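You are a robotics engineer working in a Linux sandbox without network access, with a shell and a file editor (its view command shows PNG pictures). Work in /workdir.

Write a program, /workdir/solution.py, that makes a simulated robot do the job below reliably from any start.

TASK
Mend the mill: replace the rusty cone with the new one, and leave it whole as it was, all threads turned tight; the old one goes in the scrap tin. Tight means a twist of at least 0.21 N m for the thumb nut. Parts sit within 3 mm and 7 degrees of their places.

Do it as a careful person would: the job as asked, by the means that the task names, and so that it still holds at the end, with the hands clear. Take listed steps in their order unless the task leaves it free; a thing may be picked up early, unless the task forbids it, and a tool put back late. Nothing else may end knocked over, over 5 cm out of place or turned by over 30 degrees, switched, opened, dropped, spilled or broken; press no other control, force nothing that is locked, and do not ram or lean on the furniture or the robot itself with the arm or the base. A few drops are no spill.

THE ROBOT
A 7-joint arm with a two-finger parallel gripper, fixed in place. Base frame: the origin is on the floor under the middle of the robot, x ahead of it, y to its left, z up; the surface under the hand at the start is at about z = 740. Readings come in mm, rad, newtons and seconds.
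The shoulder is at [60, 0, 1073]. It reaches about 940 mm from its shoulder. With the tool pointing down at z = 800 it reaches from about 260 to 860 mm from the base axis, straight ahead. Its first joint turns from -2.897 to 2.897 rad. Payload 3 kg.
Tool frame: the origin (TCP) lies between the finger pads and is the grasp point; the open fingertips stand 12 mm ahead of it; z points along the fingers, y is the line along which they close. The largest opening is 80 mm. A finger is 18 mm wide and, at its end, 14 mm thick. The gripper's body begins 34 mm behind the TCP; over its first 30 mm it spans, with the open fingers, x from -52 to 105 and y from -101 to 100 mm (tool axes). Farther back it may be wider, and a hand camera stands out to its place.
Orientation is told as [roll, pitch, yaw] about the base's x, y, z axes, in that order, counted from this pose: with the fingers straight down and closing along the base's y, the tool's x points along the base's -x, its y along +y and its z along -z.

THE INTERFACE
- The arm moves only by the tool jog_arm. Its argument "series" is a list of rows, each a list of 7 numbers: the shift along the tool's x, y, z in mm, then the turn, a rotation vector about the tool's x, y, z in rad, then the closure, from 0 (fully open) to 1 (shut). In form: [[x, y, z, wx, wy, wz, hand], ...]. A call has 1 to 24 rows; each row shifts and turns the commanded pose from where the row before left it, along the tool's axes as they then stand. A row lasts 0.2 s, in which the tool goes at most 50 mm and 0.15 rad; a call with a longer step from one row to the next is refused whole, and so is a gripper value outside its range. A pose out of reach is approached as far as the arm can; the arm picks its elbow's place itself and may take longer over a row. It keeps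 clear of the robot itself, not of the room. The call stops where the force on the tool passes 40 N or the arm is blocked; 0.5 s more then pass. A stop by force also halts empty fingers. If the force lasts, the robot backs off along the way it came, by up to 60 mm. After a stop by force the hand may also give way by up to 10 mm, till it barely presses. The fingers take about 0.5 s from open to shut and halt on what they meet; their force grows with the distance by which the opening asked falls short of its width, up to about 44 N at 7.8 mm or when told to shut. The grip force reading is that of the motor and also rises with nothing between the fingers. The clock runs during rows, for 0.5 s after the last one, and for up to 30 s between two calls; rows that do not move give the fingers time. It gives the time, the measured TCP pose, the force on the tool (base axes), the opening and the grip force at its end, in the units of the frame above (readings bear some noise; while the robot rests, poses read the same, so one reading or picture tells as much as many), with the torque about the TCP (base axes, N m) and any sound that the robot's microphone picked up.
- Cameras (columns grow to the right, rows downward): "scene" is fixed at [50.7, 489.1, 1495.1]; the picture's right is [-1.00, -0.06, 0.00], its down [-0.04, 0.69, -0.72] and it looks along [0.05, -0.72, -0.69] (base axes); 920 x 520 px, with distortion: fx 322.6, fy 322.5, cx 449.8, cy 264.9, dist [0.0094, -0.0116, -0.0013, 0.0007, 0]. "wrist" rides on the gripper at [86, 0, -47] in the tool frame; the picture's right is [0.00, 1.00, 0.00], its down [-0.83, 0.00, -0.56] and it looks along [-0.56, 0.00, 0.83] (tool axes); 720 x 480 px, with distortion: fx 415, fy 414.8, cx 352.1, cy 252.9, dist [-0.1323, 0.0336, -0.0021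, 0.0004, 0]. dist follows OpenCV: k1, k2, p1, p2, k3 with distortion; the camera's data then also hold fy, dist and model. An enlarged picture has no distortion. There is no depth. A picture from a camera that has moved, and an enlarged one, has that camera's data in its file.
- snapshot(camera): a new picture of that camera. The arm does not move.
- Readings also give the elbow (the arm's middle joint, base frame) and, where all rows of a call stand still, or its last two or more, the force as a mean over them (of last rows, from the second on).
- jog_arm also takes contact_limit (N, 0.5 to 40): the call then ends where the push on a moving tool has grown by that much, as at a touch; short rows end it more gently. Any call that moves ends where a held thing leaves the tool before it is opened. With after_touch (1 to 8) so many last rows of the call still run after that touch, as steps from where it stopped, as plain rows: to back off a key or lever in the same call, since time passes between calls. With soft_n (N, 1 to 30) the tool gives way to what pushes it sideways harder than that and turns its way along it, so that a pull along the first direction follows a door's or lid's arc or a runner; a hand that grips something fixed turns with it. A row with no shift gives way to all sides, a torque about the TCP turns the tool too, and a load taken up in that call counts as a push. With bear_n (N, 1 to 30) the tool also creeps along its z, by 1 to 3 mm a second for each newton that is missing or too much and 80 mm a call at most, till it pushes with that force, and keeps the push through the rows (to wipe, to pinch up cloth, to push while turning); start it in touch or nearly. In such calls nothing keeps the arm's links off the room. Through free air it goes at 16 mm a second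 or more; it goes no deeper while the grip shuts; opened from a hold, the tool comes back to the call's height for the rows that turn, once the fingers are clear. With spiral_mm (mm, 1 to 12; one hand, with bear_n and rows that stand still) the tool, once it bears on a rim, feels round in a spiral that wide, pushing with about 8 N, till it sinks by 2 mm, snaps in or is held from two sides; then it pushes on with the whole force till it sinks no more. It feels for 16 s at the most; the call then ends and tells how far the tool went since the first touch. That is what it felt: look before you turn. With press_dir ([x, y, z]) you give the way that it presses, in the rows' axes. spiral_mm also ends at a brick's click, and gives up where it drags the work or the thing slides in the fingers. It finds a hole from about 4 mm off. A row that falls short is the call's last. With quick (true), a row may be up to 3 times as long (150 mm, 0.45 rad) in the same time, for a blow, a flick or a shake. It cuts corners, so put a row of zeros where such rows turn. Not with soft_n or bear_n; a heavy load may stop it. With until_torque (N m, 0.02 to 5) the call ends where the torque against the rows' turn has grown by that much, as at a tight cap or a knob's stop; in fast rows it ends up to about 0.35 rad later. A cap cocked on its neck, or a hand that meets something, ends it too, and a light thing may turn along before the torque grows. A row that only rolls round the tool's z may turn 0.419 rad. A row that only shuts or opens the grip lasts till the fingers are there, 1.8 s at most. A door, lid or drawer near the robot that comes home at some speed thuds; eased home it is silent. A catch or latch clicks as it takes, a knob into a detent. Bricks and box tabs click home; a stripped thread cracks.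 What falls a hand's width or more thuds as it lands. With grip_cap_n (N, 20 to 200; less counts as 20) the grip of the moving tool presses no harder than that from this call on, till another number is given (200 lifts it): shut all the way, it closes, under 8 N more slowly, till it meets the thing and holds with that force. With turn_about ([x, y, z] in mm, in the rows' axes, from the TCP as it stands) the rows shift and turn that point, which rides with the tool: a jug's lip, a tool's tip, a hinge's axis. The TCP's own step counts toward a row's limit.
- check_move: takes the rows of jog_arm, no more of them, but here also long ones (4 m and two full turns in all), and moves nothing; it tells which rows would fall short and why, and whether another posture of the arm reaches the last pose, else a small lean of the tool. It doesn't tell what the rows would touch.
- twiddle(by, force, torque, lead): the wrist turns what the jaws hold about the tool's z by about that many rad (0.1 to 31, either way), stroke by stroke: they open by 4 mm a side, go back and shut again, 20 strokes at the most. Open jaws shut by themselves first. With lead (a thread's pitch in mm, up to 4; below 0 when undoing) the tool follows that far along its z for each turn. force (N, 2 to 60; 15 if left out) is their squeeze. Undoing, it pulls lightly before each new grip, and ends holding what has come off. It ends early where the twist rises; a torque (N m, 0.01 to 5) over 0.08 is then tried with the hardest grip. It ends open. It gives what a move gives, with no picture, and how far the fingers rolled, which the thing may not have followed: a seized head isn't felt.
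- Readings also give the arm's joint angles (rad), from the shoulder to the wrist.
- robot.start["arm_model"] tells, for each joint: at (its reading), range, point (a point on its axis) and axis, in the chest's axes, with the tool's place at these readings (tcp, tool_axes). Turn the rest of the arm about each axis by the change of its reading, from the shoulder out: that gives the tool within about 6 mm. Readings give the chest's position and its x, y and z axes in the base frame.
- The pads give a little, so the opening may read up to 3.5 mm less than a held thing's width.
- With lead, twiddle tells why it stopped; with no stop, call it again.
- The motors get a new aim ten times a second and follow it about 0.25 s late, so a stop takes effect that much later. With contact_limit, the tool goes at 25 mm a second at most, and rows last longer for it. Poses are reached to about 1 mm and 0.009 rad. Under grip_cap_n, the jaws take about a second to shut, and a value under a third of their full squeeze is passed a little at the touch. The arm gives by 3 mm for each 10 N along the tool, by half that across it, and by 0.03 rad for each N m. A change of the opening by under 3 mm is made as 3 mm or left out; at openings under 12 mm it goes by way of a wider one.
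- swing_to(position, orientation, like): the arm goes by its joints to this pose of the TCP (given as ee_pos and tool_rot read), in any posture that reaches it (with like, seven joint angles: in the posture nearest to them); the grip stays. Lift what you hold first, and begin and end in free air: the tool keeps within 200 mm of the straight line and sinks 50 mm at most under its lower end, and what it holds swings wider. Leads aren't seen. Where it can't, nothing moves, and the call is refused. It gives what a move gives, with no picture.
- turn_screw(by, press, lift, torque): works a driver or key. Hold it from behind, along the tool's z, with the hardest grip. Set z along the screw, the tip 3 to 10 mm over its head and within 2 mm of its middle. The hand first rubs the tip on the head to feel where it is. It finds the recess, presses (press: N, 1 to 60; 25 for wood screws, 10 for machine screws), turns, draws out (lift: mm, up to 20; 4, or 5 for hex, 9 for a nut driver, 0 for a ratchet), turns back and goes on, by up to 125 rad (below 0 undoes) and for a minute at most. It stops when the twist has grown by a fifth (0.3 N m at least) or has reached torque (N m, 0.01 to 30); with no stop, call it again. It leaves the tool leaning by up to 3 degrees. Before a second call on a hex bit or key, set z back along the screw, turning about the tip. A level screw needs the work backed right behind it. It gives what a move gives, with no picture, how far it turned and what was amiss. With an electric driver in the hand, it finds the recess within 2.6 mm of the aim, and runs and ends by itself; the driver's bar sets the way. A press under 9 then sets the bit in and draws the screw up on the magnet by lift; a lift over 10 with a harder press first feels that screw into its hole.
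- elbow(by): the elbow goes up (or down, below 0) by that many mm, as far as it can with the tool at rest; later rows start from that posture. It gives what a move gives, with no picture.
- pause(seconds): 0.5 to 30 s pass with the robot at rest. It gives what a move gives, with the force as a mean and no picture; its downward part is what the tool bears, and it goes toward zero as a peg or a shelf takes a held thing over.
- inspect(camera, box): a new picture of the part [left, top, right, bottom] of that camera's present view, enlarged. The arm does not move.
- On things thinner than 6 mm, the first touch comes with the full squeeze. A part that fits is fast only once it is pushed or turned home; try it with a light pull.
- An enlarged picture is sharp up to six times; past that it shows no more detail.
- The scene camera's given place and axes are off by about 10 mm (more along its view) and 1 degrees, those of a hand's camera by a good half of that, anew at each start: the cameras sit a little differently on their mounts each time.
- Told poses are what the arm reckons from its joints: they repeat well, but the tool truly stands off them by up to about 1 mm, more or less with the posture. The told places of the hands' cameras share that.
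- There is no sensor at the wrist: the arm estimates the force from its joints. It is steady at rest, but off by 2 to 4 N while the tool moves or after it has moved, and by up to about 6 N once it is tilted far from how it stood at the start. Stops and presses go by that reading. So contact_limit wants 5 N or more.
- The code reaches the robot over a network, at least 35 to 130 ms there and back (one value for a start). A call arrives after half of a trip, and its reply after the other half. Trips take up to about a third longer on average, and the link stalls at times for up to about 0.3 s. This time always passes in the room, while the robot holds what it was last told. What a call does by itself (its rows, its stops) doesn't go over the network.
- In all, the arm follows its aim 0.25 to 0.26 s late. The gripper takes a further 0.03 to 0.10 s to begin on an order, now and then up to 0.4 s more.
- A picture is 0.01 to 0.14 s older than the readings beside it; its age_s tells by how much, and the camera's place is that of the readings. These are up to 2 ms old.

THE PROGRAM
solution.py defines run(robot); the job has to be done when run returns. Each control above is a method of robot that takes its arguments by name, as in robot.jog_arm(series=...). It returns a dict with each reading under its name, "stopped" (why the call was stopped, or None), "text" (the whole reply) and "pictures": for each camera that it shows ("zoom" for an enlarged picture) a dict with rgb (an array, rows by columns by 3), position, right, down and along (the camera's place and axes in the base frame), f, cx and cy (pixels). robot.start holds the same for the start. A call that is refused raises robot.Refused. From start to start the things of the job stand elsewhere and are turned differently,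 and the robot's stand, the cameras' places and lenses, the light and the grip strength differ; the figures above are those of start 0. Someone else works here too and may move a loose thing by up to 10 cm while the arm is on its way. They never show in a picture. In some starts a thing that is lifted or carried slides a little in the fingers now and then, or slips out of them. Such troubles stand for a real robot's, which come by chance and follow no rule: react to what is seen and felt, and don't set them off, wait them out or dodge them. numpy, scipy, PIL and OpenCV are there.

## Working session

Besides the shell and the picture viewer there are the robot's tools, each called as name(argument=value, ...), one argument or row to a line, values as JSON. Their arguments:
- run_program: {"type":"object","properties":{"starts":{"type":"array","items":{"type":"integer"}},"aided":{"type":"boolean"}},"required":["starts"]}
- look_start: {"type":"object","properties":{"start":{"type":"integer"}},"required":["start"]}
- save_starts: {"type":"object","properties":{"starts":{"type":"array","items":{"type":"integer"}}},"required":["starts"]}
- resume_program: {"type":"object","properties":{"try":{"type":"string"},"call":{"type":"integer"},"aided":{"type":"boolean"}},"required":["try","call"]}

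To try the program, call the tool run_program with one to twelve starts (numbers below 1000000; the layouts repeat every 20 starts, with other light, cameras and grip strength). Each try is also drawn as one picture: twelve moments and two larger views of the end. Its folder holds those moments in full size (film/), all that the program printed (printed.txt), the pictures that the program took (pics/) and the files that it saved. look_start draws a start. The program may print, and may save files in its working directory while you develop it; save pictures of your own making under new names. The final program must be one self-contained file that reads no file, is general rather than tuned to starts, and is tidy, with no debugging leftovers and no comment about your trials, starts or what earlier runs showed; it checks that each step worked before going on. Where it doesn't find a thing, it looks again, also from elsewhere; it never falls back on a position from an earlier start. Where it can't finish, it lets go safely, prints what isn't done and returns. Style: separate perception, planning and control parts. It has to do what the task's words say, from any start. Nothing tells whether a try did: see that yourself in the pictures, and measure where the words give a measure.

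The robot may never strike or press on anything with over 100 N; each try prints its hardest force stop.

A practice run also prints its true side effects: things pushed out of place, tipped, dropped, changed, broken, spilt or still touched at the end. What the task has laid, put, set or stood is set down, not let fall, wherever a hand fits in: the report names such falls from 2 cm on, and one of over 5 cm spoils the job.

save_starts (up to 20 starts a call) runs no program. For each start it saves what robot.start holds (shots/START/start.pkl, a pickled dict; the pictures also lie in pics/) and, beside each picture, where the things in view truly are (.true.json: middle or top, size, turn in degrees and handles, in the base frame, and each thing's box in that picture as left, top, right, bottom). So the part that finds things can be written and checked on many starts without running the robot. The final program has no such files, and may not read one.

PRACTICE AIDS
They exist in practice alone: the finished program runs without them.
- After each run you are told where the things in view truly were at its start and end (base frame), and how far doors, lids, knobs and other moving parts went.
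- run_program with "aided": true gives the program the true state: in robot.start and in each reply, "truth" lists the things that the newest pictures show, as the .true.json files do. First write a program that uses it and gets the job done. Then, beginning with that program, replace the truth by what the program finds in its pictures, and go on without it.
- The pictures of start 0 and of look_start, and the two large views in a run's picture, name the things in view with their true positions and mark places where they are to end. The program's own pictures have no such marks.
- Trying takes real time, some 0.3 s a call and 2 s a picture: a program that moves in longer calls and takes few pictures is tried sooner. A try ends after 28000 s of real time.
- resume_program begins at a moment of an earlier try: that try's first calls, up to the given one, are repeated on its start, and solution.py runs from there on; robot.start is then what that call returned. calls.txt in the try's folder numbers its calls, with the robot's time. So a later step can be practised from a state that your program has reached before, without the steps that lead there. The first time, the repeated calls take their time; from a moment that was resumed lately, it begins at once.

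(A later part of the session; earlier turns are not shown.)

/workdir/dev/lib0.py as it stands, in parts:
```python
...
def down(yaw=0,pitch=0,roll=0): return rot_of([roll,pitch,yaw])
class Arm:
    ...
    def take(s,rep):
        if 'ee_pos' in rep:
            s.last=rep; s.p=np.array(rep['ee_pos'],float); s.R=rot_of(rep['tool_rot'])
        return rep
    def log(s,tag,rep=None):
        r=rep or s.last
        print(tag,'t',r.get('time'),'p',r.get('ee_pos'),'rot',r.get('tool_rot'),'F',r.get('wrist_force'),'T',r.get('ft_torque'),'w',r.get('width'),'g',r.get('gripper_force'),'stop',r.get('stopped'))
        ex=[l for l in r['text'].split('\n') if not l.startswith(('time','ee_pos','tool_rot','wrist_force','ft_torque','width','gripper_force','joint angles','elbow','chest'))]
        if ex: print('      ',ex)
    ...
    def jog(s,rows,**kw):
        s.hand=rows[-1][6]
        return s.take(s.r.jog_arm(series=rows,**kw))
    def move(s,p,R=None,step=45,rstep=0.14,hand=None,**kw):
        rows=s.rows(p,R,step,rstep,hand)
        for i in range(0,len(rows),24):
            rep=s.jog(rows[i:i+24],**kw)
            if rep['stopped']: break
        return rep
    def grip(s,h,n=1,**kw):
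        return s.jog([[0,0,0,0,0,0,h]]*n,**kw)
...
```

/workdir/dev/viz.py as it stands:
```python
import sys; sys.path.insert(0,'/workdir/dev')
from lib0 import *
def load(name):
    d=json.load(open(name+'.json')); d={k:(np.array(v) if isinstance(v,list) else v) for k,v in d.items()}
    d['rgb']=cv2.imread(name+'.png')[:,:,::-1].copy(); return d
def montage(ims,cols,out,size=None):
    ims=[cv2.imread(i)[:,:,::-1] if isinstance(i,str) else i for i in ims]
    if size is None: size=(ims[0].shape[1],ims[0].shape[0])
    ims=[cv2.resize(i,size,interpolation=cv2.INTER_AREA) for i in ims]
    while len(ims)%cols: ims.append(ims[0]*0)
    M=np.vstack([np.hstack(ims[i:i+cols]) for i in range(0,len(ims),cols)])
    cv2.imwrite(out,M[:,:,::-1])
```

View /workdir/v/g.png

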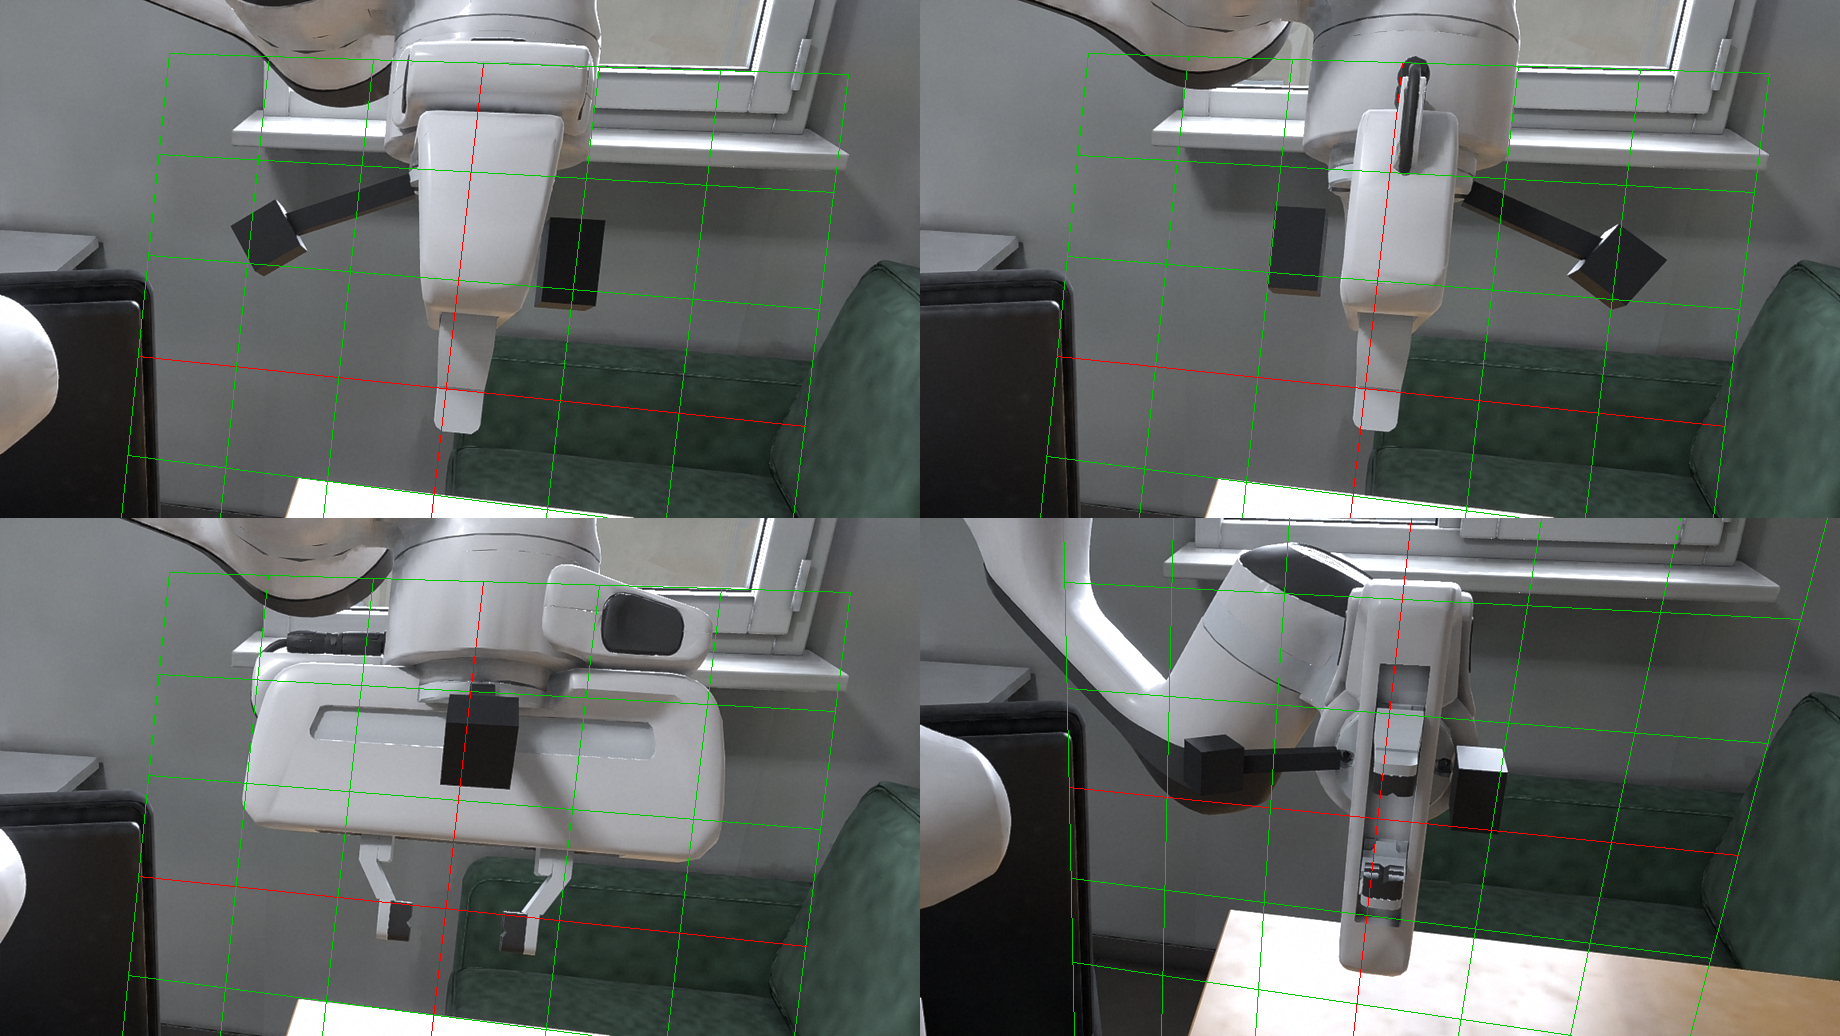

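```bash
cd /workdir; cat > dev/kin.py <<'E'
import sys; sys.path.insert(0,'/workdir/dev')
from lib0 import *
import pickle
st=pickle.load(open('/workdir/shots/0/start.pkl','rb'))
M=st['arm_model']; C=np.array(st['chest position'])
AT=np.array(M['at']);PT=np.array(M['point'])+C;AX=np.array(M['axis']);AX/=np.linalg.norm(AX,axis=1)[:,None];RG=np.array(M['range'])
def fk(q):
    R=np.eye(3);t=np.zeros(3);pts=[];axs=[]
    for i in range(7):
        p=R@PT[i]+t;a=R@AX[i];pts.append(p);axs.append(a)
        Q=Rot.from_rotvec(a*(q[i]-AT[i])).as_matrix()
        R=Q@R;t=Q@(t-p)+p
    return R@(np.array(M['tcp'])+C)+t,R@np.array(M['tool_axes']).T,np.array(pts),np.array(axs)
def ik(p,R,q0):
    q=np.array(q0,float)
    for it in range(200):
        P,Q,pts,axs=fk(q)
        e=np.r_[(p-P)/300,Rot.from_matrix(R@Q.T).as_rotvec()]
        J=np.vstack([np.cross(axs,P-pts).T/300,axs.T])
        if np.abs(e).max()<1e-4 and it>20: break
        Ji=J.T@np.linalg.inv(J@J.T+1e-3*np.eye(6))
        n=np.zeros(7);n[2]=-q[2]*0.2
        dq=Ji@e+(np.eye(7)-Ji@J)@n*(it<100)
        q=np.clip(q+dq*min(1,0.2/np.abs(dq).max()),RG[:,0],RG[:,1])
    return q,np.abs(e).max()
def tilted(az,th,roll=0):
    return Rot.from_euler('z',az).as_matrix()@Rot.from_euler('x',roll).as_matrix()@Rot.from_euler('y',-th).as_matrix()@down(np.pi)
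if __name__=='__main__':
    np.set_printoptions(precision=2,suppress=True)
    print(RG)
    for p in ([660,75,805],[660,325,805],[710,125,805],[660,75,980],[660,325,980],[826,128,755],[780,230,755],[592,115,755],[560,0,755],[520,0,755],[480,0,755],[440,0,755],[480,0,900],[520,0,950]):
        az=np.arctan2(p[1],p[0]-60)
        q,e=ik(np.array(p),tilted(az,np.radians(42)),[az,0.2,0,2,0,0.3,-3.1])
        print(p,q,round(e,4))
E
python3 dev/kin.py
```

```text
[[-2.86  2.86]
 [-1.73  1.73]
 [-2.86  2.86]
 [ 0.1   3.04]
 [-2.86  2.86]
 [-0.58  3.12]
 [-3.65  2.08]]
[660, 75, 805] [ 0.12  0.68 -0.    2.32  0.   -0.58 -3.14] 0.0083
[660, 325, 805] [ 0.5   0.78 -0.01  2.05 -0.01 -0.42 -3.13] 0.0
[710, 125, 805] [ 0.19  0.75 -0.01  2.12 -0.01 -0.46 -3.13] 0.0
[660, 75, 980] [ 0.13  0.19 -0.01  2.44 -0.01 -0.22 -3.13] 0.0
[660, 325, 980] [ 0.49  0.36 -0.    2.16 -0.01 -0.11 -3.13] 0.0
[826, 128, 755] [ 0.17  1.08 -0.    1.56 -0.01 -0.24 -3.13] 0.0
[780, 230, 755] [ 0.31  1.04 -0.    1.66 -0.01 -0.29 -3.13] 0.0
[592, 115, 755] [ 0.21  0.77  0.    2.44  0.   -0.58 -3.14] 0.2198
[560, 0, 755] [ 0.    0.74 -0.    2.58  0.   -0.58 -3.14] 0.3378
[520, 0, 755] [ 0.    0.72 -0.    2.71  0.   -0.58 -3.14] 0.4456
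[480, 0, 755] [ 0.    0.7  -0.    2.84  0.   -0.58 -3.14] 0.5597
[440, 0, 755] [ 0.    0.69 -0.    2.97  0.   -0.58 -3.14] 0.6808
[480, 0, 900] [ 0.    0.12 -0.    2.99  0.   -0.58 -3.14] 0.1237
[520, 0, 950] [-0.   -0.03  0.    2.9   0.   -0.46 -3.14] 0.0
```

```bash
cd /workdir; cat > dev/k2.py <<'E'
from kin import *
np.set_printoptions(precision=2,suppress=True,linewidth=200)
for p in ([660,75,805],[660,325,805],[710,125,805],[660,75,980],[826,128,755],[592,115,755],[520,0,755],[440,0,755],[440,0,900]):
    az=np.arctan2(p[1],p[0]-60)
    print(p)
    for d in (-135,-90,-60,-30,30,60,90,135,180):
        j7=-np.pi+np.radians(d)
        if j7<-3.6: j7+=2*np.pi
        q,e=ik(np.array(p),tilted(az+np.radians(d),np.radians(42)),[az,0.2,0,2,0,0.9,j7])
        print('   ',d,q,round(e,3),'margin',round(np.min(np.minimum(q-RG[:,0],RG[:,1]-q)),2))
E
cd dev; python3 k2.py
```

```text
[660, 75, 805]
    -135 [ 0.24  0.89  0.02  1.41 -0.43  1.47 -0.46] 0.0 margin 0.83
    -90 [ 0.21  0.68  0.09  1.84 -0.96  1.03 -0.72] 0.0 margin 1.05
    -60 [ 1.62  1.73 -1.3   2.05  1.52  0.74  2.08] 1.272 margin 0.0
    -30 [-0.42  1.03  0.92  2.12  0.95 -0.58  2.08] 0.527 margin 0.0
    30 [-0.49  0.78  0.38  2.18 -0.89 -0.39 -3.14] 0.0 margin 0.18
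    60 [-1.33  1.73  1.29  2.04 -1.45  0.76 -3.65] 0.087 margin 0.0
    90 [-1.25  1.73  1.46  1.86 -1.24  1.18 -3.65] 0.569 margin 0.0
    135 [ 0.01  0.89 -0.02  1.41  0.43  1.47  0.46] 0.0 margin 0.83
    180 [ 0.12  1.03  0.    1.13 -0.    1.71 -0.  ] 0.0 margin 0.7
[660, 325, 805]
    -135 [ 0.63  1.31  0.01  0.65 -0.44  1.79 -0.61] 0.0 margin 0.42
    -90 [ 1.77  1.73 -1.65  1.71  1.28  1.06  2.08] 1.786 margin 0.0
    -60 [ 1.8   1.73 -1.41  1.79  1.45  0.76  2.08] 1.33 margin 0.0
    -30 [ 0.85  0.94 -0.12  1.59  1.76 -0.43  2.07] 0.0 margin 0.0
    30 [-0.24  0.97  0.6   1.92 -0.89 -0.15 -3.23] 0.0 margin 0.42
    60 [-0.74  1.73  1.37  1.76 -1.35  0.79 -3.65] 0.156 margin 0.0
    90 [-0.64  1.73  1.58  1.54 -1.21  1.24 -3.65] 0.629 margin 0.0
    135 [ 0.37  1.31 -0.01  0.65  0.44  1.78  0.61] 0.0 margin 0.42
    180 [ 0.49  1.42  0.01  0.4  -0.01  2.02  0.  ] 0.099 margin 0.3
[710, 125, 805]
    -135 [ 0.31  1.13  0.01  0.97 -0.43  1.65 -0.55] 0.0 margin 0.6
    -90 [ 1.55  1.73 -1.59  1.78  1.29  1.03  2.08] 1.81 margin 0.0
    -60 [ 1.55  1.73 -1.38  1.86  1.47  0.75  2.08] 1.316 margin 0.0
    -30 [ 0.11  0.93  0.41  1.75  1.29 -0.58  2.08] 0.223 margin 0.0
    30 [-0.52  0.93  0.52  1.93 -1.16 -0.21 -2.94] 0.0 margin 0.37
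    60 [-1.11  1.73  1.35  1.83 -1.37  0.78 -3.65] 0.136 margin 0.0
    90 [-1.01  1.73  1.55  1.63 -1.22  1.22 -3.65] 0.612 margin 0.0
    135 [ 0.07  1.13 -0.01  0.97  0.43  1.65  0.55] 0.0 margin 0.6
    180 [ 0.19  1.42  0.01  0.41 -0.01  2.03  0.  ] 0.054 margin 0.31
[660, 75, 980]
    -135 [ 0.26  0.64  0.02  1.38 -0.43  1.73 -0.57] 0.0 margin 1.09
    -90 [ 0.28  0.36  0.04  1.87 -0.79  1.21 -0.97] 0.0 margin 1.16
    -60 [ 0.33  0.21 -0.09  2.13 -1.04  0.77 -1.2 ] 0.0 margin 0.9
    -30 [ 1.63  1.25 -1.47  2.23  1.57  0.58  2.08] 0.577 margin 0.0
    30 [-1.17  0.54  1.22  2.38 -0.3  -0.   -3.65] 0.0 margin 0.0
    60 [-1.35  1.63  1.62  2.11 -1.26  0.98 -3.65] 0.004 margin 0.0
    90 [-1.18  1.73  1.81  1.87 -1.17  1.46 -3.65] 0.406 margin 0.0
    135 [-0.01  0.64 -0.02  1.38  0.43  1.73  0.57] 0.0 margin 1.09
    180 [ 0.12  0.82  0.    1.06 -0.    2.   -0.  ] 0.0 margin 0.91
[826, 128, 755]
    -135 [ 0.4   1.5  -0.43  0.44 -0.    1.71 -0.73] 0.25 margin 0.23
    -90 [ 1.05  1.73 -1.98  1.29  1.26  1.26  2.08] 1.666 margin 0.0
    -60 [ 1.17  1.73 -1.62  1.39  1.35  0.82  2.08] 1.376 margin 0.0
    -30 [ 1.06  1.67 -1.16  1.38  1.57  0.41  2.08] 0.815 margin 0.0
    30 [-0.44  1.27  0.67  1.5  -0.54  0.03 -3.65] 0.0 margin 0.0
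    60 [-0.75  1.73  1.43  1.27 -1.21  0.81 -3.65] 0.329 margin 0.0
    90 [-0.55  1.73  1.78  0.92 -1.2   1.33 -3.65] 0.779 margin 0.0
    135 [-0.07  1.5   0.44  0.44 -0.01  1.71  0.73] 0.253 margin 0.22
    180 [ 0.16  1.47  0.01  0.4  -0.01  1.91  0.  ] 0.382 margin 0.26
[592, 115, 755]
    -135 [ 0.33  0.83  0.02  1.68 -0.45  1.28 -0.37] 0.0 margin 0.9
    -90 [ 0.28  0.68  0.11  2.01 -1.06  0.95 -0.55] 0.0 margin 1.03
    -60 [ 1.    1.08 -0.54  1.69  2.57 -0.5   2.08] 0.0 margin 0.0
    -30 [-0.62  1.28  1.12  2.45  0.68 -0.58  2.08] 0.752 margin 0.0
    30 [-0.37  0.83  0.32  2.35 -0.65 -0.58 -3.44] 0.003 margin 0.0
    60 [-1.37  1.73  1.14  2.17 -1.55  0.66 -3.65] 0.083 margin 0.0
    90 [-1.33  1.73  1.3   2.03 -1.3   1.09 -3.65] 0.584 margin 0.0
    135 [ 0.1   0.83 -0.02  1.68  0.45  1.28  0.37] 0.0 margin 0.9
    180 [ 0.21  0.92  0.    1.5  -0.    1.46 -0.  ] 0.0 margin 0.81
[520, 0, 755]
    -135 [ 0.12  0.65  0.02  2.03 -0.47  1.13 -0.29] 0.0 margin 1.01
    -90 [ 0.1   0.54  0.09  2.28 -1.12  0.88 -0.41] 0.0 margin 0.76
    -60 [ 1.08  1.05 -0.71  2.01  2.74 -0.33  2.08] 0.0 margin 0.0
    -30 [-1.09  1.35  1.2   2.88  0.58 -0.58  2.08] 0.935 margin 0.0
    30 [-0.7   0.8   0.38  2.62 -0.52 -0.58 -3.65] 0.157 margin 0.0
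    60 [-1.69  1.5   0.99  2.4  -1.56  0.46 -3.65] 0.053 margin 0.0
    90 [-1.78  1.73  1.19  2.28 -1.37  1.09 -3.65] 0.548 margin 0.0
    135 [-0.12  0.65 -0.02  2.03  0.47  1.13  0.29] 0.0 margin 1.01
    180 [ 0.    0.71  0.    1.9  -0.    1.26 -0.  ] 0.0 margin 1.02
[440, 0, 755]
    -135 [ 0.13  0.52  0.02  2.31 -0.5   1.   -0.21] 0.0 margin 0.73
    -90 [ 0.15  0.43  0.05  2.51 -1.18  0.81 -0.27] 0.0 margin 0.53
    -60 [ 1.32  1.03 -0.78  2.27  2.86 -0.23  2.08] 0.016 margin 0.0
    -30 [-1.23  1.44  1.17  3.04  0.46 -0.58  2.08] 0.983 margin 0.0
    30 [-0.65  0.76  0.24  2.84 -0.55 -0.58 -3.65] 0.37 margin 0.0
    60 [ 1.7   1.73 -1.21  2.74  2.86  2.78 -3.65] 1.34 margin 0.0
    90 [-2.03  1.73  1.08  2.5  -1.44  1.12 -3.65] 0.543 margin 0.0
    135 [-0.13  0.52 -0.02  2.31  0.5   1.    0.21] 0.0 margin 0.73
    180 [ 0.    0.56  0.    2.21 -0.    1.1  -0.  ] 0.0 margin 0.82
[440, 0, 900]
    -135 [ 0.16  0.15  0.03  2.37 -0.41  1.29 -0.35] 0.0 margin 0.67
    -90 [ 0.27 -0.03 -0.02  2.64 -0.89  0.98 -0.63] 0.0 margin 0.4
    -60 [ 0.1  -0.15  0.07  2.81 -1.34  0.69 -0.75] 0.0 margin 0.23
    -30 [-1.23  0.95  1.7   3.04  0.96 -0.58  2.08] 0.995 margin 0.0
    30 [-1.34 -1.73  1.71  3.01  2.63  2.33 -3.65] 0.861 margin 0.0
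    60 [ 1.03 -1.29 -1.79  2.82 -1.26  0.58 -3.65] 0.106 margin 0.0
    90 [ 0.07 -0.03 -0.33  2.64  0.88  0.97 -3.65] 1.486 margin 0.0
    135 [-0.16  0.15 -0.03  2.37  0.41  1.29  0.35] 0.0 margin 0.67
    180 [ 0.    0.22  0.    2.25 -0.    1.4  -0.  ] 0.0 margin 0.79
```

```bash
cd /workdir; cat > dev/e1.py <<'E'
def run(robot):
    a=Arm(robot)
    T=np.array([660,225,1000.])
    R=down(0)
    a.move(T,R); a.log('a')
    a.grip(0,1); a.log('zero')
    a.grip(0,3); a.log('zero')
    for i in range(4):
        a.move(T,R); a.log('corr')
    for d in (0.3,0.3,0.3,0.3,-0.3,-0.3,-0.3,-0.3,1,-1):
        a.jog([[0,d,0,0,0,0,0]]); a.log(f'step{d}')
    robot.snapshot(camera='wrist')
    T=np.array([660,225,921.])
    a.move(T+[0,0,30],R,hand=0.4); a.move(T,R,step=10);a.log('at')
    for i in range(2):
        a.move(T,R); a.log('corr')
    robot.snapshot(camera='wrist')
    a.take(robot.pause(seconds=0.5)); a.log('pause')
    a.grip(1,3,grip_cap_n=20); a.log('grip')
    a.take(robot.pause(seconds=0.5)); a.log('pause')
    robot.snapshot(camera='wrist')
    for d in (1,-1,-1,1):
        a.jog([[0,d,0,0,0,0,1],[0,0,0,0,0,0,1],[0,0,0,0,0,0,1],[0,0,0,0,0,0,1]]); a.log(f'step{d}')
    a.grip(0.5,3,grip_cap_n=200);a.log('open')
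    a.take(robot.twiddle(by=-20,lead=-1.25,force=30,torque=0.6)); a.log('tw')
    print(a.last['text'])
    print([t for t in robot.snapshot(camera='wrist')['truth']])
E
cat dev/lib0.py dev/e1.py > solution.py
```

```text
(no output)
```

run_program(
  starts=[0],
  aided=true,
)

```text
start 0: the program ran to its end; ended at 95 s after 34 calls; force stops 0; side effects: none; picture: runs/006_start0/film.png
truly, at the start (base frame, mm): cone middle [734.0, 110.0, 752.0], turned 167.0 degrees; mill housing middle [660.0, 225.0, 814.0], turned -90.0 degrees; seed hopper middle [660.0, 225.0, 852.0], turned -90.0 degrees; hopper lid middle [660.0, 225.0, 886.0], turned -90.0 degrees; mill crank middle [660.0, 194.0, 915.0], turned -90.0 degrees; thumb nut middle [660.0, 225.0, 919.0], turned -90.0 degrees; scrap tin top [727.0, 442.0, 744.0], turned -88.0 degrees; pin cap middle [570.0, -153.0, 748.0], turned -90.0 degrees; red slider middle [605.0, 85.0, 753.0], turned -100.0 degrees; swivel cover middle [571.0, -220.0, 752.0], turned -90.0 degrees; pin cap middle [640.0, -153.0, 748.0], turned -90.0 degrees; yellow slider middle [555.0, -295.0, 753.0], turned -90.0 degrees; pin cap middle [710.0, -153.0, 748.0], turned -90.0 degrees
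truly, at the end (base frame, mm): cone middle [734.0, 110.0, 752.0], turned 167.0 degrees; mill housing middle [660.0, 225.0, 814.0], turned -90.0 degrees; seed hopper middle [660.0, 225.0, 852.0], turned -90.0 degrees; hopper lid middle [660.0, 226.0, 886.0], turned -90.0 degrees; mill crank middle [661.0, 193.0, 912.0], turned -87.0 degrees; thumb nut middle [660.0, 225.0, 922.0], turned 154.0 degrees; scrap tin top [727.0, 442.0, 744.0], turned -88.0 degrees; poppy mill middle [655.0, 225.0, 832.0], turned -90.0 degrees; red slider middle [605.0, 85.0, 753.0], turned -100.0 degrees; scrap tin middle [727.0, 442.0, 751.0], turned -88.0 degrees; mill leaflet middle [916.0, 90.0, 873.0], turned -97.0 degrees; swivel cover middle [425.0, 385.0, 752.0], turned -92.0 degrees; pin cap middle [640.0, -153.0, 748.0], turned -90.0 degrees; pin cap middle [710.0, -153.0, 748.0], turned -90.0 degrees; pin cap middle [570.0, -153.0, 748.0], turned -90.0 degrees
.755', 'strokes: 6']
time: 94.7
ee_pos: [660.0, 224.4, 923.7]
tool_rot: [0.0, 0.016, -2.089]
wrist_force: [-0.1, -2.2, 0.3]
mean force: [-0.08, -2.3, 0.29]
ft_torque: [0.35, 0.2, 0.03]
width: 47.0
gripper_force: 0.2
joint angles: [-0.372, 0.607, 0.819, 1.838, -0.538, 0.922, -3.505]
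elbow: [293.0, -25.9, 1300.0]
chest position: [-0.1, -0.0, 1073.0]
chest axes: [[1.0, 0.0, 0.0], [0.0, 1.0, 0.0], [0.0, 0.0, 1.0]]
fingers rolled: -16.755
strokes: 6
[{'name': 'cone', 'centre': [734.0, 110.0, 752.0], 'size': [40.0, 40.0, 24.0], 'yaw': 167.0, 'tilt': 0, 'foot_top_z': [740.0, 764.0]}, {'name': 'mill housing', 'centre': [660.0, 225.0, 814.0], 'size': [63.0, 63.0, 52.0], 'yaw': -90.0, 'tilt': 0, 'foot_top_z': [788.0, 840.0]}, {'name': 'seed hopper', 'centre': [660.0, 225.0, 852.0], 'size': [59.0, 59.0, 56.0], 'yaw': -90.0, 'tilt': 0, 'foot_top_z': [824.0, 880.0]}, {'name': 'hopper lid', 'centre': [660.0, 226.0, 886.0], 'size': [59.0, 59.0, 24.0], 'yaw': -90.0, 'tilt': 0, 'foot_top_z': [874.0, 898.0]}, {'name': 'mill crank', 'centre': [661.0, 193.0, 912.0], 'size': [86.0, 24.0, 34.0], 'yaw': -87.0, 'tilt': 8, 'foot_top_z': [890.0, 935.0]}, {'name': 'thumb nut', 'centre': [660.0, 225.0, 922.0], 'size': [30.0, 30.0, 18.0], 'yaw': 154.0, 'tilt': 0, 'foot_top_z': [913.0, 931.0]}, {'name': 'scrap tin', 'top': [727.0, 442.0, 744.0], 'size': [94.0, 94.0], 'yaw': -88.0}, {'name': 'poppy mill', 'centre': [655.0, 225.0, 832.0], 'size': [140.0, 150.0, 183.0], 'yaw': -90.0, 'tilt': 0, 'foot_top_z': [740.0, 923.0]}, {'name': 'red slider', 'centre': [605.0, 85.0, 753.0], 'size': [40.0, 44.0, 26.0], 'yaw': -100.0, 'tilt': 0, 'foot_top_z': [740.0, 766.0]}, {'name': 'scrap tin', 'centre': [727.0, 442.0, 751.0], 'size': [100.0, 100.0, 22.0], 'yaw': -88.0, 'tilt': 0, 'foot_top_z': [740.0, 762.0]}, {'name': 'mill leaflet', 'centre': [916.0, 90.0, 873.0], 'size': [420.0, 193.0, 265.0], 'yaw': -97.0, 'tilt': 0, 'foot_top_z': [740.0, 1005.0]}, {'name': 'swivel cover', 'centre': [425.0, 385.0, 752.0], 'size': [38.0, 71.0, 24.0], 'yaw': -92.0, 'tilt': 0, 'foot_top_z': [740.0, 764.0]},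 {'name': 'pin cap', 'centre': [640.0, -153.0, 748.0], 'size': [20.0, 20.0, 16.0], 'yaw': -90.0, 'tilt': 0, 'foot_top_z': [740.0, 756.0]}, {'name': 'pin cap', 'centre': [710.0, -153.0, 748.0], 'size': [20.0, 20.0, 16.0], 'yaw': -90.0, 'tilt': 0, 'foot_top_z': [740.0, 756.0]}, {'name': 'pin cap', 'centre': [570.0, -153.0, 748.0], 'size': [20.0, 20.0, 16.0], 'yaw': -90.0, 'tilt': 0, 'foot_top_z': [740.0, 756.0]}]
```

```bash
cd /workdir; grep -v "joints allow" runs/006_start0/printed.txt | head -34 | cut -c1-170; grep "fingers rolled" runs/006_start0/printed.txt | head -1; ls runs/006_start0/pics; cat > dev/m.py <<'E'
import sys
from viz import *
out=sys.argv[1]; cols=int(sys.argv[2]); w=int(sys.argv[3]); fs=sys.argv[4:]
im=cv2.imread(fs[0]); montage(fs,cols,out,(w,int(w*im.shape[0]/im.shape[1])))
E
python3 dev/m.py v/m.png 2 640 runs/006_start0/pics/0[1-9]*wrist.png
```

```text
a t 2.2 p [660.4, 224.6, 1000.4] rot [-0.001, 0.004, -0.002] F [-0.7, -1.7, -0.2] T [0.29, -0.04, 0.18] w 80.0 g 0.1 stop None
zero t 2.9 p [660.1, 224.6, 1000.0] rot [0.0, 0.0, 0.0] F [-0.4, -1.6, -0.3] T [0.3, -0.07, 0.3] w 80.0 g 0.0 stop None
zero t 4.1 p [660.0, 224.5, 1000.1] rot [0.0, 0.0, 0.0] F [-0.3, -1.5, -0.6] T [0.29, -0.08, 0.27] w 80.0 g 0.2 stop None
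corr t 4.8 p [660.0, 224.5, 1000.1] rot [0.0, 0.0, 0.0] F [-0.5, -1.6, -0.4] T [0.31, -0.09, 0.3] w 80.0 g 0.0 stop None
corr t 5.5 p [660.0, 225.4, 999.9] rot [0.0, 0.0, 0.0] F [0.0, -1.8, -0.6] T [0.35, 0.04, 0.13] w 80.0 g 0.1 stop None
corr t 6.3 p [660.0, 225.4, 999.9] rot [0.0, 0.0, 0.0] F [-0.1, -1.7, -0.4] T [0.34, 0.03, 0.13] w 80.0 g 0.1 stop None
corr t 7.0 p [660.3, 224.4, 999.7] rot [0.0, 0.0, 0.0] F [0.4, -1.5, -0.5] T [0.37, 0.05, 0.15] w 80.0 g 0.2 stop None
step0.3 t 7.8 p [660.1, 225.3, 1000.1] rot [0.0, 0.0, 0.0] F [0.3, -1.1, 0.0] T [0.41, 0.09, 0.19] w 80.0 g 0.0 stop None
step0.3 t 8.5 p [660.1, 225.2, 1000.1] rot [0.0, 0.0, 0.0] F [0.2, -1.2, -0.1] T [0.42, 0.09, 0.18] w 80.0 g 0.0 stop None
step0.3 t 9.3 p [660.1, 225.2, 1000.1] rot [0.0, 0.0, 0.0] F [0.1, -1.1, -0.1] T [0.4, 0.04, 0.18] w 80.0 g 0.1 stop None
step0.3 t 10.0 p [660.1, 225.7, 1000.2] rot [0.0, 0.0, -0.002] F [0.4, -0.9, 0.1] T [0.42, 0.11, 0.13] w 80.0 g 0.0 stop None
step-0.3 t 10.8 p [660.1, 225.3, 1000.0] rot [0.0, 0.0, 0.0] F [0.4, -0.8, -0.2] T [0.33, 0.35, 0.11] w 80.0 g 0.0 stop None
step-0.3 t 11.5 p [660.1, 225.3, 1000.1] rot [0.0, 0.0, 0.0] F [0.4, -0.7, -0.2] T [0.29, 0.34, 0.09] w 80.0 g 0.0 stop None
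step-0.3 t 12.2 p [660.1, 225.3, 1000.1] rot [0.0, 0.0, 0.0] F [0.4, -0.7, -0.1] T [0.33, 0.34, 0.1] w 80.0 g 0.1 stop None
step-0.3 t 13.0 p [660.0, 224.2, 1000.0] rot [0.0, 0.0, 0.0] F [0.3, -0.1, 0.3] T [0.21, 0.31, 0.16] w 80.0 g 0.0 stop None
step1 t 13.7 p [660.2, 225.8, 1000.2] rot [0.0, 0.0, 0.0] F [0.1, -0.9, 0.2] T [0.23, 0.07, 0.18] w 80.0 g 0.1 stop None
step-1 t 14.5 p [660.1, 224.8, 1000.1] rot [0.0, 0.0, 0.0] F [0.0, -0.6, 0.0] T [0.14, 0.03, 0.1] w 80.0 g 0.1 stop None
at t 16.8 p [659.8, 224.6, 920.9] rot [0.002, 0.0, 0.0] F [-0.9, -2.2, 0.5] T [0.32, -0.14, 0.38] w 48.0 g 0.0 stop None
corr t 17.6 p [659.7, 224.8, 920.6] rot [0.0, 0.0, 0.0] F [-0.8, -2.2, 0.3] T [0.25, -0.13, 0.37] w 48.0 g 0.0 stop None
corr t 18.3 p [660.6, 224.9, 920.7] rot [0.0, 0.0, 0.0] F [-1.2, -2.5, -0.3] T [0.41, -0.24, 0.23] w 48.0 g 0.1 stop None
pause t 19.4 p [660.6, 225.0, 920.7] rot [0.0, 0.0, 0.0] F [-1.3, -2.6, -0.4] T [0.41, -0.24, 0.23] w 48.0 g 0.0 stop None
       ['mean force: [-1.32, -2.47, -0.29]']
grip t 21.6 p [660.6, 224.8, 920.7] rot [0.0, 0.0, 0.0] F [-1.2, -2.4, -0.2] T [0.39, -0.2, 0.26] w 30.1 g 17.4 stop None
pause t 22.6 p [660.6, 224.8, 920.7] rot [0.0, 0.0, 0.0] F [-1.1, -2.4, -0.2] T [0.43, -0.18, 0.25] w 30.1 g 17.7 stop None
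       ['mean force: [-1.11, -2.54, -0.17]']
step1 t 24.0 p [660.6, 224.8, 920.7] rot [0.0, 0.0, -0.002] F [-1.5, -5.1, -0.1] T [0.43, -0.19, 0.26] w 30.1 g 17.7 stop None
step-1 t 25.4 p [660.6, 224.8, 920.7] rot [0.0, 0.0, -0.002] F [-1.0, -2.8, -0.2] T [0.4, -0.18, 0.23] w 30.1 g 17.5 stop None
step-1 t 26.7 p [660.6, 224.8, 920.7] rot [0.0, 0.0, 0.0] F [-0.8, 0.1, 0.0] T [0.38, -0.19, 0.23] w 30.1 g 17.5 stop None
step1 t 28.0 p [660.6, 224.8, 920.7] rot [0.0, 0.0, 0.0] F [-1.3, -2.2, -0.2] T [0.41, -0.22, 0.24] w 30.1 g 17.0 stop None
open t 29.4 p [660.6, 224.9, 920.7] rot [0.0, 0.0, 0.0] F [-1.0, -2.4, -0.1] T [0.43, -0.17, 0.24] w 40.0 g 0.0 stop None
tw t 94.7 p [660.0, 224.4, 923.7] rot [0.0, 0.016, -2.089] F [-0.1, -2.2, 0.3] T [0.35, 0.2, 0.03] w 47.0 g 0.2 stop None
       ['mean force: [-0.08, -2.3, 0.29]', 'fingers rolled: -16.755', 'strokes: 6']
time: 94.7
ee_pos: [660.0, 224.4, 923.7]
       ['mean force: [-0.08, -2.3, 0.29]', 'fingers rolled: -16.755', 'strokes: 6']
000_scene.json
000_scene.png
000_wrist.json
000_wrist.png
020_wrist.json
020_wrist.png
026_wrist.json
026_wrist.png
031_wrist.json
031_wrist.png
040_wrist.json
040_wrist.png
```

View /workdir/v/m.png

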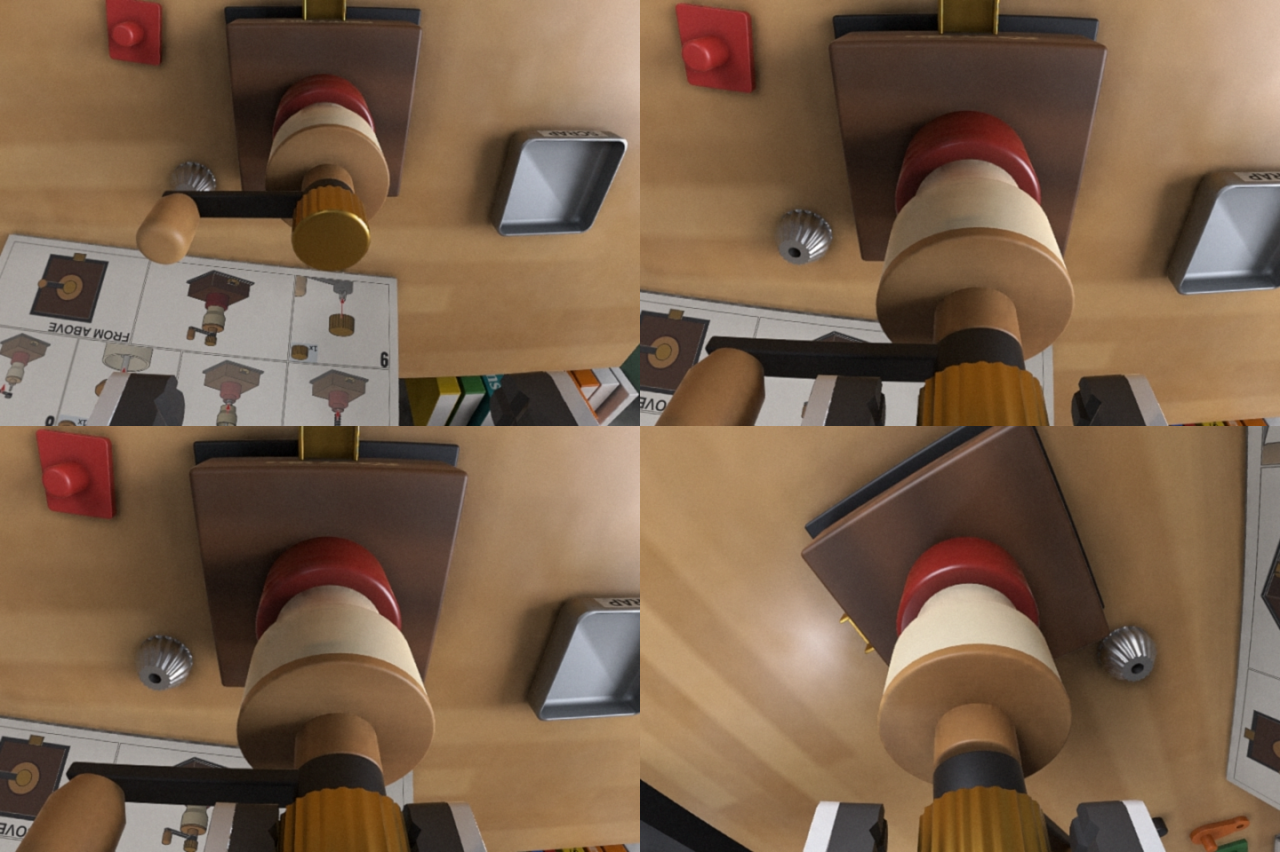

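```bash
cd /workdir; cat > dev/lib1.py <<'E'
import numpy as np, cv2, time, json
from scipy.spatial.transform import Rotation as Rot
R0=np.diag([-1.,1.,-1.])
def rot_of(rpy): return Rot.from_euler('xyz',rpy).as_matrix()@R0
def rpy_of(R): return Rot.from_matrix(R@R0).as_euler('xyz')
def down(yaw=0,pitch=0,roll=0): return rot_of([roll,pitch,yaw])
def tilted(az,th,roll=0):
    return Rot.from_euler('z',az).as_matrix()@Rot.from_euler('x',roll).as_matrix()@Rot.from_euler('y',-th).as_matrix()@down(np.pi)
def V(*a): return np.array(a,float)
class Arm:
    def __init__(s,robot):
        s.r=robot; s.take(robot.start); s.sync(); s.hand=1-s.last['width']/80 if s.last['gripper_force']<5 else 1.0
        s.hand=float(np.clip(s.hand,0,1))
    def sync(s): s.cp=s.p.copy(); s.cR=s.R.copy()
    def take(s,rep):
        if 'ee_pos' in rep:
            s.last=rep; s.p=np.array(rep['ee_pos'],float); s.R=rot_of(rep['tool_rot'])
        return rep
    def log(s,tag,rep=None):
        r=rep or s.last
        print(tag,'t',r.get('time'),'p',r.get('ee_pos'),'rot',r.get('tool_rot'),'F',r.get('wrist_force'),'T',r.get('ft_torque'),'w',r.get('width'),'g',r.get('gripper_force'),r.get('stopped') or '')
        ex=[l for l in r['text'].split('\n') if not l.startswith(('time','ee_pos','tool_rot','wrist_force','ft_torque','width','gripper_force','joint','elbow','chest','mean force','stopped'))]
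        if ex: print('      ',ex)
    def rows(s,p,R=None,step=45,rstep=0.14,hand=None):
        R=s.cR if R is None else R
        hand=s.hand if hand is None else hand
        p=np.array(p,float)
        rv=Rot.from_matrix(s.cR.T@R).as_rotvec()
        n=int(max(1,np.ceil(np.linalg.norm(p-s.cp)/step),np.ceil(np.linalg.norm(rv)/rstep)))
        out=[];Rc=s.cR
        for i in range(n):
            out.append(list(Rc.T@((p-s.cp)/n))+list(rv/n)+[hand])
            Rc=Rc@Rot.from_rotvec(rv/n).as_matrix()
        return [[float(x) for x in r] for r in out]
    def jog(s,rows,**kw):
        s.hand=rows[-1][6]
        rep=s.take(s.r.jog_arm(series=rows,**kw))
        for r in rows:
            s.cp=s.cp+s.cR@r[:3]; s.cR=s.cR@Rot.from_rotvec(r[3:6]).as_matrix()
        if rep['stopped'] or 'bear_n' in kw or 'soft_n' in kw: s.sync()
        return rep
    def move(s,p,R=None,step=45,rstep=0.14,hand=None,**kw):
        rows=s.rows(p,R,step,rstep,hand)
        for i in range(0,len(rows),24):
            rep=s.jog(rows[i:i+24],**kw)
            if rep['stopped']: break
        return rep
    def go(s,p,R=None,**kw):
        rep=s.move(p,R,**kw)
        if rep['stopped']: s.log('STOP'); return rep
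        s.grip(s.hand,1)
        e=s.cp-s.p; er=Rot.from_matrix(s.R.T@s.cR).magnitude()
        if np.linalg.norm(e)>0.9 or er>0.006:
            p,R=s.cp,s.cR; s.sync(); rep=s.move(p,R)
        return rep
    def grip(s,h,n=1,**kw):
        return s.jog([[0,0,0,0,0,0,float(h)]]*n,**kw)
    def open(s,w): return s.grip(1-w/80,2)
    def snap(s,name=None):
        rep=s.r.snapshot(camera='wrist'); pic=rep['pictures']['wrist']; pic['tcp']=s.p; pic['R']=s.R
        if name: save(name,pic)
        s.truth=rep.get('truth',[])
        return pic
    def tr(s,*names):
        T=s.r.snapshot(camera='scene').get('truth',[])+s.r.snapshot(camera='wrist').get('truth',[])
        seen=set()
        for t in T:
            if 'centre' in t and any(n in t['name'] for n in names) and t['name'] not in seen:
                seen.add(t['name']); print('     TRUE',t['name'],t['centre'],t['size'],'yaw',t['yaw'],'tilt',t['tilt'],t['foot_top_z'])
def save(name,pic):
    cv2.imwrite(name+'.png',pic['rgb'][:,:,::-1])
    json.dump({k:(v.tolist() if hasattr(v,'tolist') else v) for k,v in pic.items() if k!='rgb'},open(name+'.json','w'))
E
cat > dev/e1.py <<'E'
def run(robot):
    a=Arm(robot)
    M=V(660,225,0)
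    for i in range(3):
        a.take(robot.twiddle(by=-31,lead=-1.25,force=20,torque=0.6)); a.log('tw'); a.sync()
        a.tr('nut')
        if a.last['gripper_force']>5: a.hand=1; break
    a.snap('n0')
    a.move(a.p+[0,0,30],step=10,contact_limit=8); a.log('lift'); a.tr('nut','crank'); a.snap('n1')
    z=a.p[2]
    a.go([480,420,z],down(0)); a.go([480,420,770]); a.move([480,420,745],step=5,contact_limit=6); a.log('down'); a.tr('nut')
    a.open(50); a.go([480,420,980]); a.tr('nut')
    a.go(M+[0,0,960],down(-np.pi/2)); a.snap('c0')
    r=robot.inspect(camera='wrist',box=[230,250,530,450]); save('c0z',r['pictures']['zoom'])
E
cat dev/lib1.py dev/e1.py > solution.py; tail -3 runs/006_start0/calls.txt
```

```text
32 29.4 s jog_arm
33 94.7 s twiddle
34 94.8 s snapshot
```

resume_program(
  try="runs/006_start0",
  call=33,
  aided=true,
)

```text
start 0: the program ran to its end; ended at 234 s after 29 calls; force stops 1, the hardest at 126 N; side effects: none; picture: runs/007_start0/film.png
truly, at the start (base frame, mm): cone middle [734.0, 110.0, 752.0], turned 167.0 degrees; mill housing middle [660.0, 225.0, 814.0], turned -90.0 degrees; seed hopper middle [660.0, 225.0, 852.0], turned -90.0 degrees; hopper lid middle [660.0, 225.0, 886.0], turned -90.0 degrees; mill crank middle [660.0, 194.0, 915.0], turned -90.0 degrees; thumb nut middle [660.0, 225.0, 919.0], turned -90.0 degrees; scrap tin top [727.0, 442.0, 744.0], turned -88.0 degrees; pin cap middle [570.0, -153.0, 748.0], turned -90.0 degrees; red slider middle [605.0, 85.0, 753.0], turned -100.0 degrees; swivel cover middle [571.0, -220.0, 752.0], turned -90.0 degrees; pin cap middle [640.0, -153.0, 748.0], turned -90.0 degrees; yellow slider middle [555.0, -295.0, 753.0], turned -90.0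 degrees; pin cap middle [710.0, -153.0, 748.0], turned -90.0 degrees
truly, at the end (base frame, mm): cone middle [734.0, 110.0, 752.0], turned 167.0 degrees; mill housing middle [660.0, 225.0, 814.0], turned -90.0 degrees; seed hopper middle [660.0, 225.0, 852.0], turned -90.0 degrees; hopper lid middle [660.0, 226.0, 886.0], turned -90.0 degrees; mill crank middle [660.0, 193.0, 912.0], turned -90.0 degrees; thumb nut middle [580.0, 357.0, 749.0], turned -165.0 degrees; scrap tin top [727.0, 442.0, 744.0], turned -88.0 degrees; poppy mill middle [655.0, 225.0, 832.0], turned -90.0 degrees; red slider middle [605.0, 85.0, 753.0], turned -100.0 degrees; scrap tin middle [727.0, 442.0, 751.0], turned -88.0 degrees; mill leaflet middle [916.0, 90.0, 873.0], turned -97.0 degrees; swivel cover middle [425.0, 385.0, 752.0], turned -92.0 degrees; pin cap middle [640.0, -153.0, 748.0], turned -90.0 degrees; pin cap middle [710.0, -153.0, 748.0], turned -90.0 degrees; pin cap middle [570.0, -153.0, 748.0], turned -90.0 degrees
tw t 169.7 p [660.1, 224.5, 926.8] rot [-0.006, 0.007, -2.086] F [-1.0, -2.2, -0.7] T [0.49, -0.13, 0.19] w 46.4 g 0.1 
       ['fingers rolled: -15.708', 'strokes: 6']
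     TRUE thumb nut [660.0, 225.0, 925.0] [30.0, 30.0, 18.0] yaw -19.0 tilt 0 [916.0, 934.0]
tw t 216.1 p [659.7, 224.7, 932.7] rot [0.002, -0.003, -2.088] F [0.6, -1.6, -1.3] T [0.29, 0.23, 0.1] w 29.4 g 17.1 it has come off its thread and is still held
       ['fingers rolled: -9.425', 'strokes: 4']
     TRUE thumb nut [660.0, 225.0, 931.0] [30.0, 30.0, 18.0] yaw 162.0 tilt 1 [922.0, 940.0]
lift t 218.0 p [659.6, 224.5, 963.6] rot [0.002, -0.003, -2.089] F [-0.5, -2.6, -2.4] T [0.3, 0.04, 0.15] w 29.4 g 43.3 
     TRUE mill crank [660.0, 193.0, 912.0] [86.0, 24.0, 34.0] yaw -90.0 tilt 8 [889.0, 935.0]
     TRUE thumb nut [659.0, 225.0, 962.0] [30.0, 30.0, 18.0] yaw 162.0 tilt 1 [953.0, 971.0]
STOP t 224.6 p [602.8, 287.1, 800.3] rot [-0.002, -0.004, -1.428] F [-0.9, -2.4, 1.9] T [0.14, -0.07, 0.13] w 29.4 g 43.9 stopped in row 5: the force on the tool passed its limit at 126 N (the readings are from after the stop); the commanded pose is now the measured one
       ['stops so far: 1, the hardest at 126 N']
down t 225.7 p [600.5, 289.2, 800.3] rot [-0.002, -0.004, -1.428] F [-0.8, -1.1, 1.0] T [0.14, 0.05, 0.12] w 29.4 g 44.0 stopped in row 3: the force on the tool changed by as much as was asked; the commanded pose now lies on the row's line, as far along as the tool got
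       ['stops so far: 1, the hardest at 126 N']
     TRUE thumb nut [600.0, 290.0, 799.0] [30.0, 30.0, 18.0] yaw -161.0 tilt 1 [790.0, 808.0]
     TRUE thumb nut [580.0, 357.0, 749.0] [30.0, 30.0, 18.0] yaw -165.0 tilt 180 [740.0, 758.0]
```

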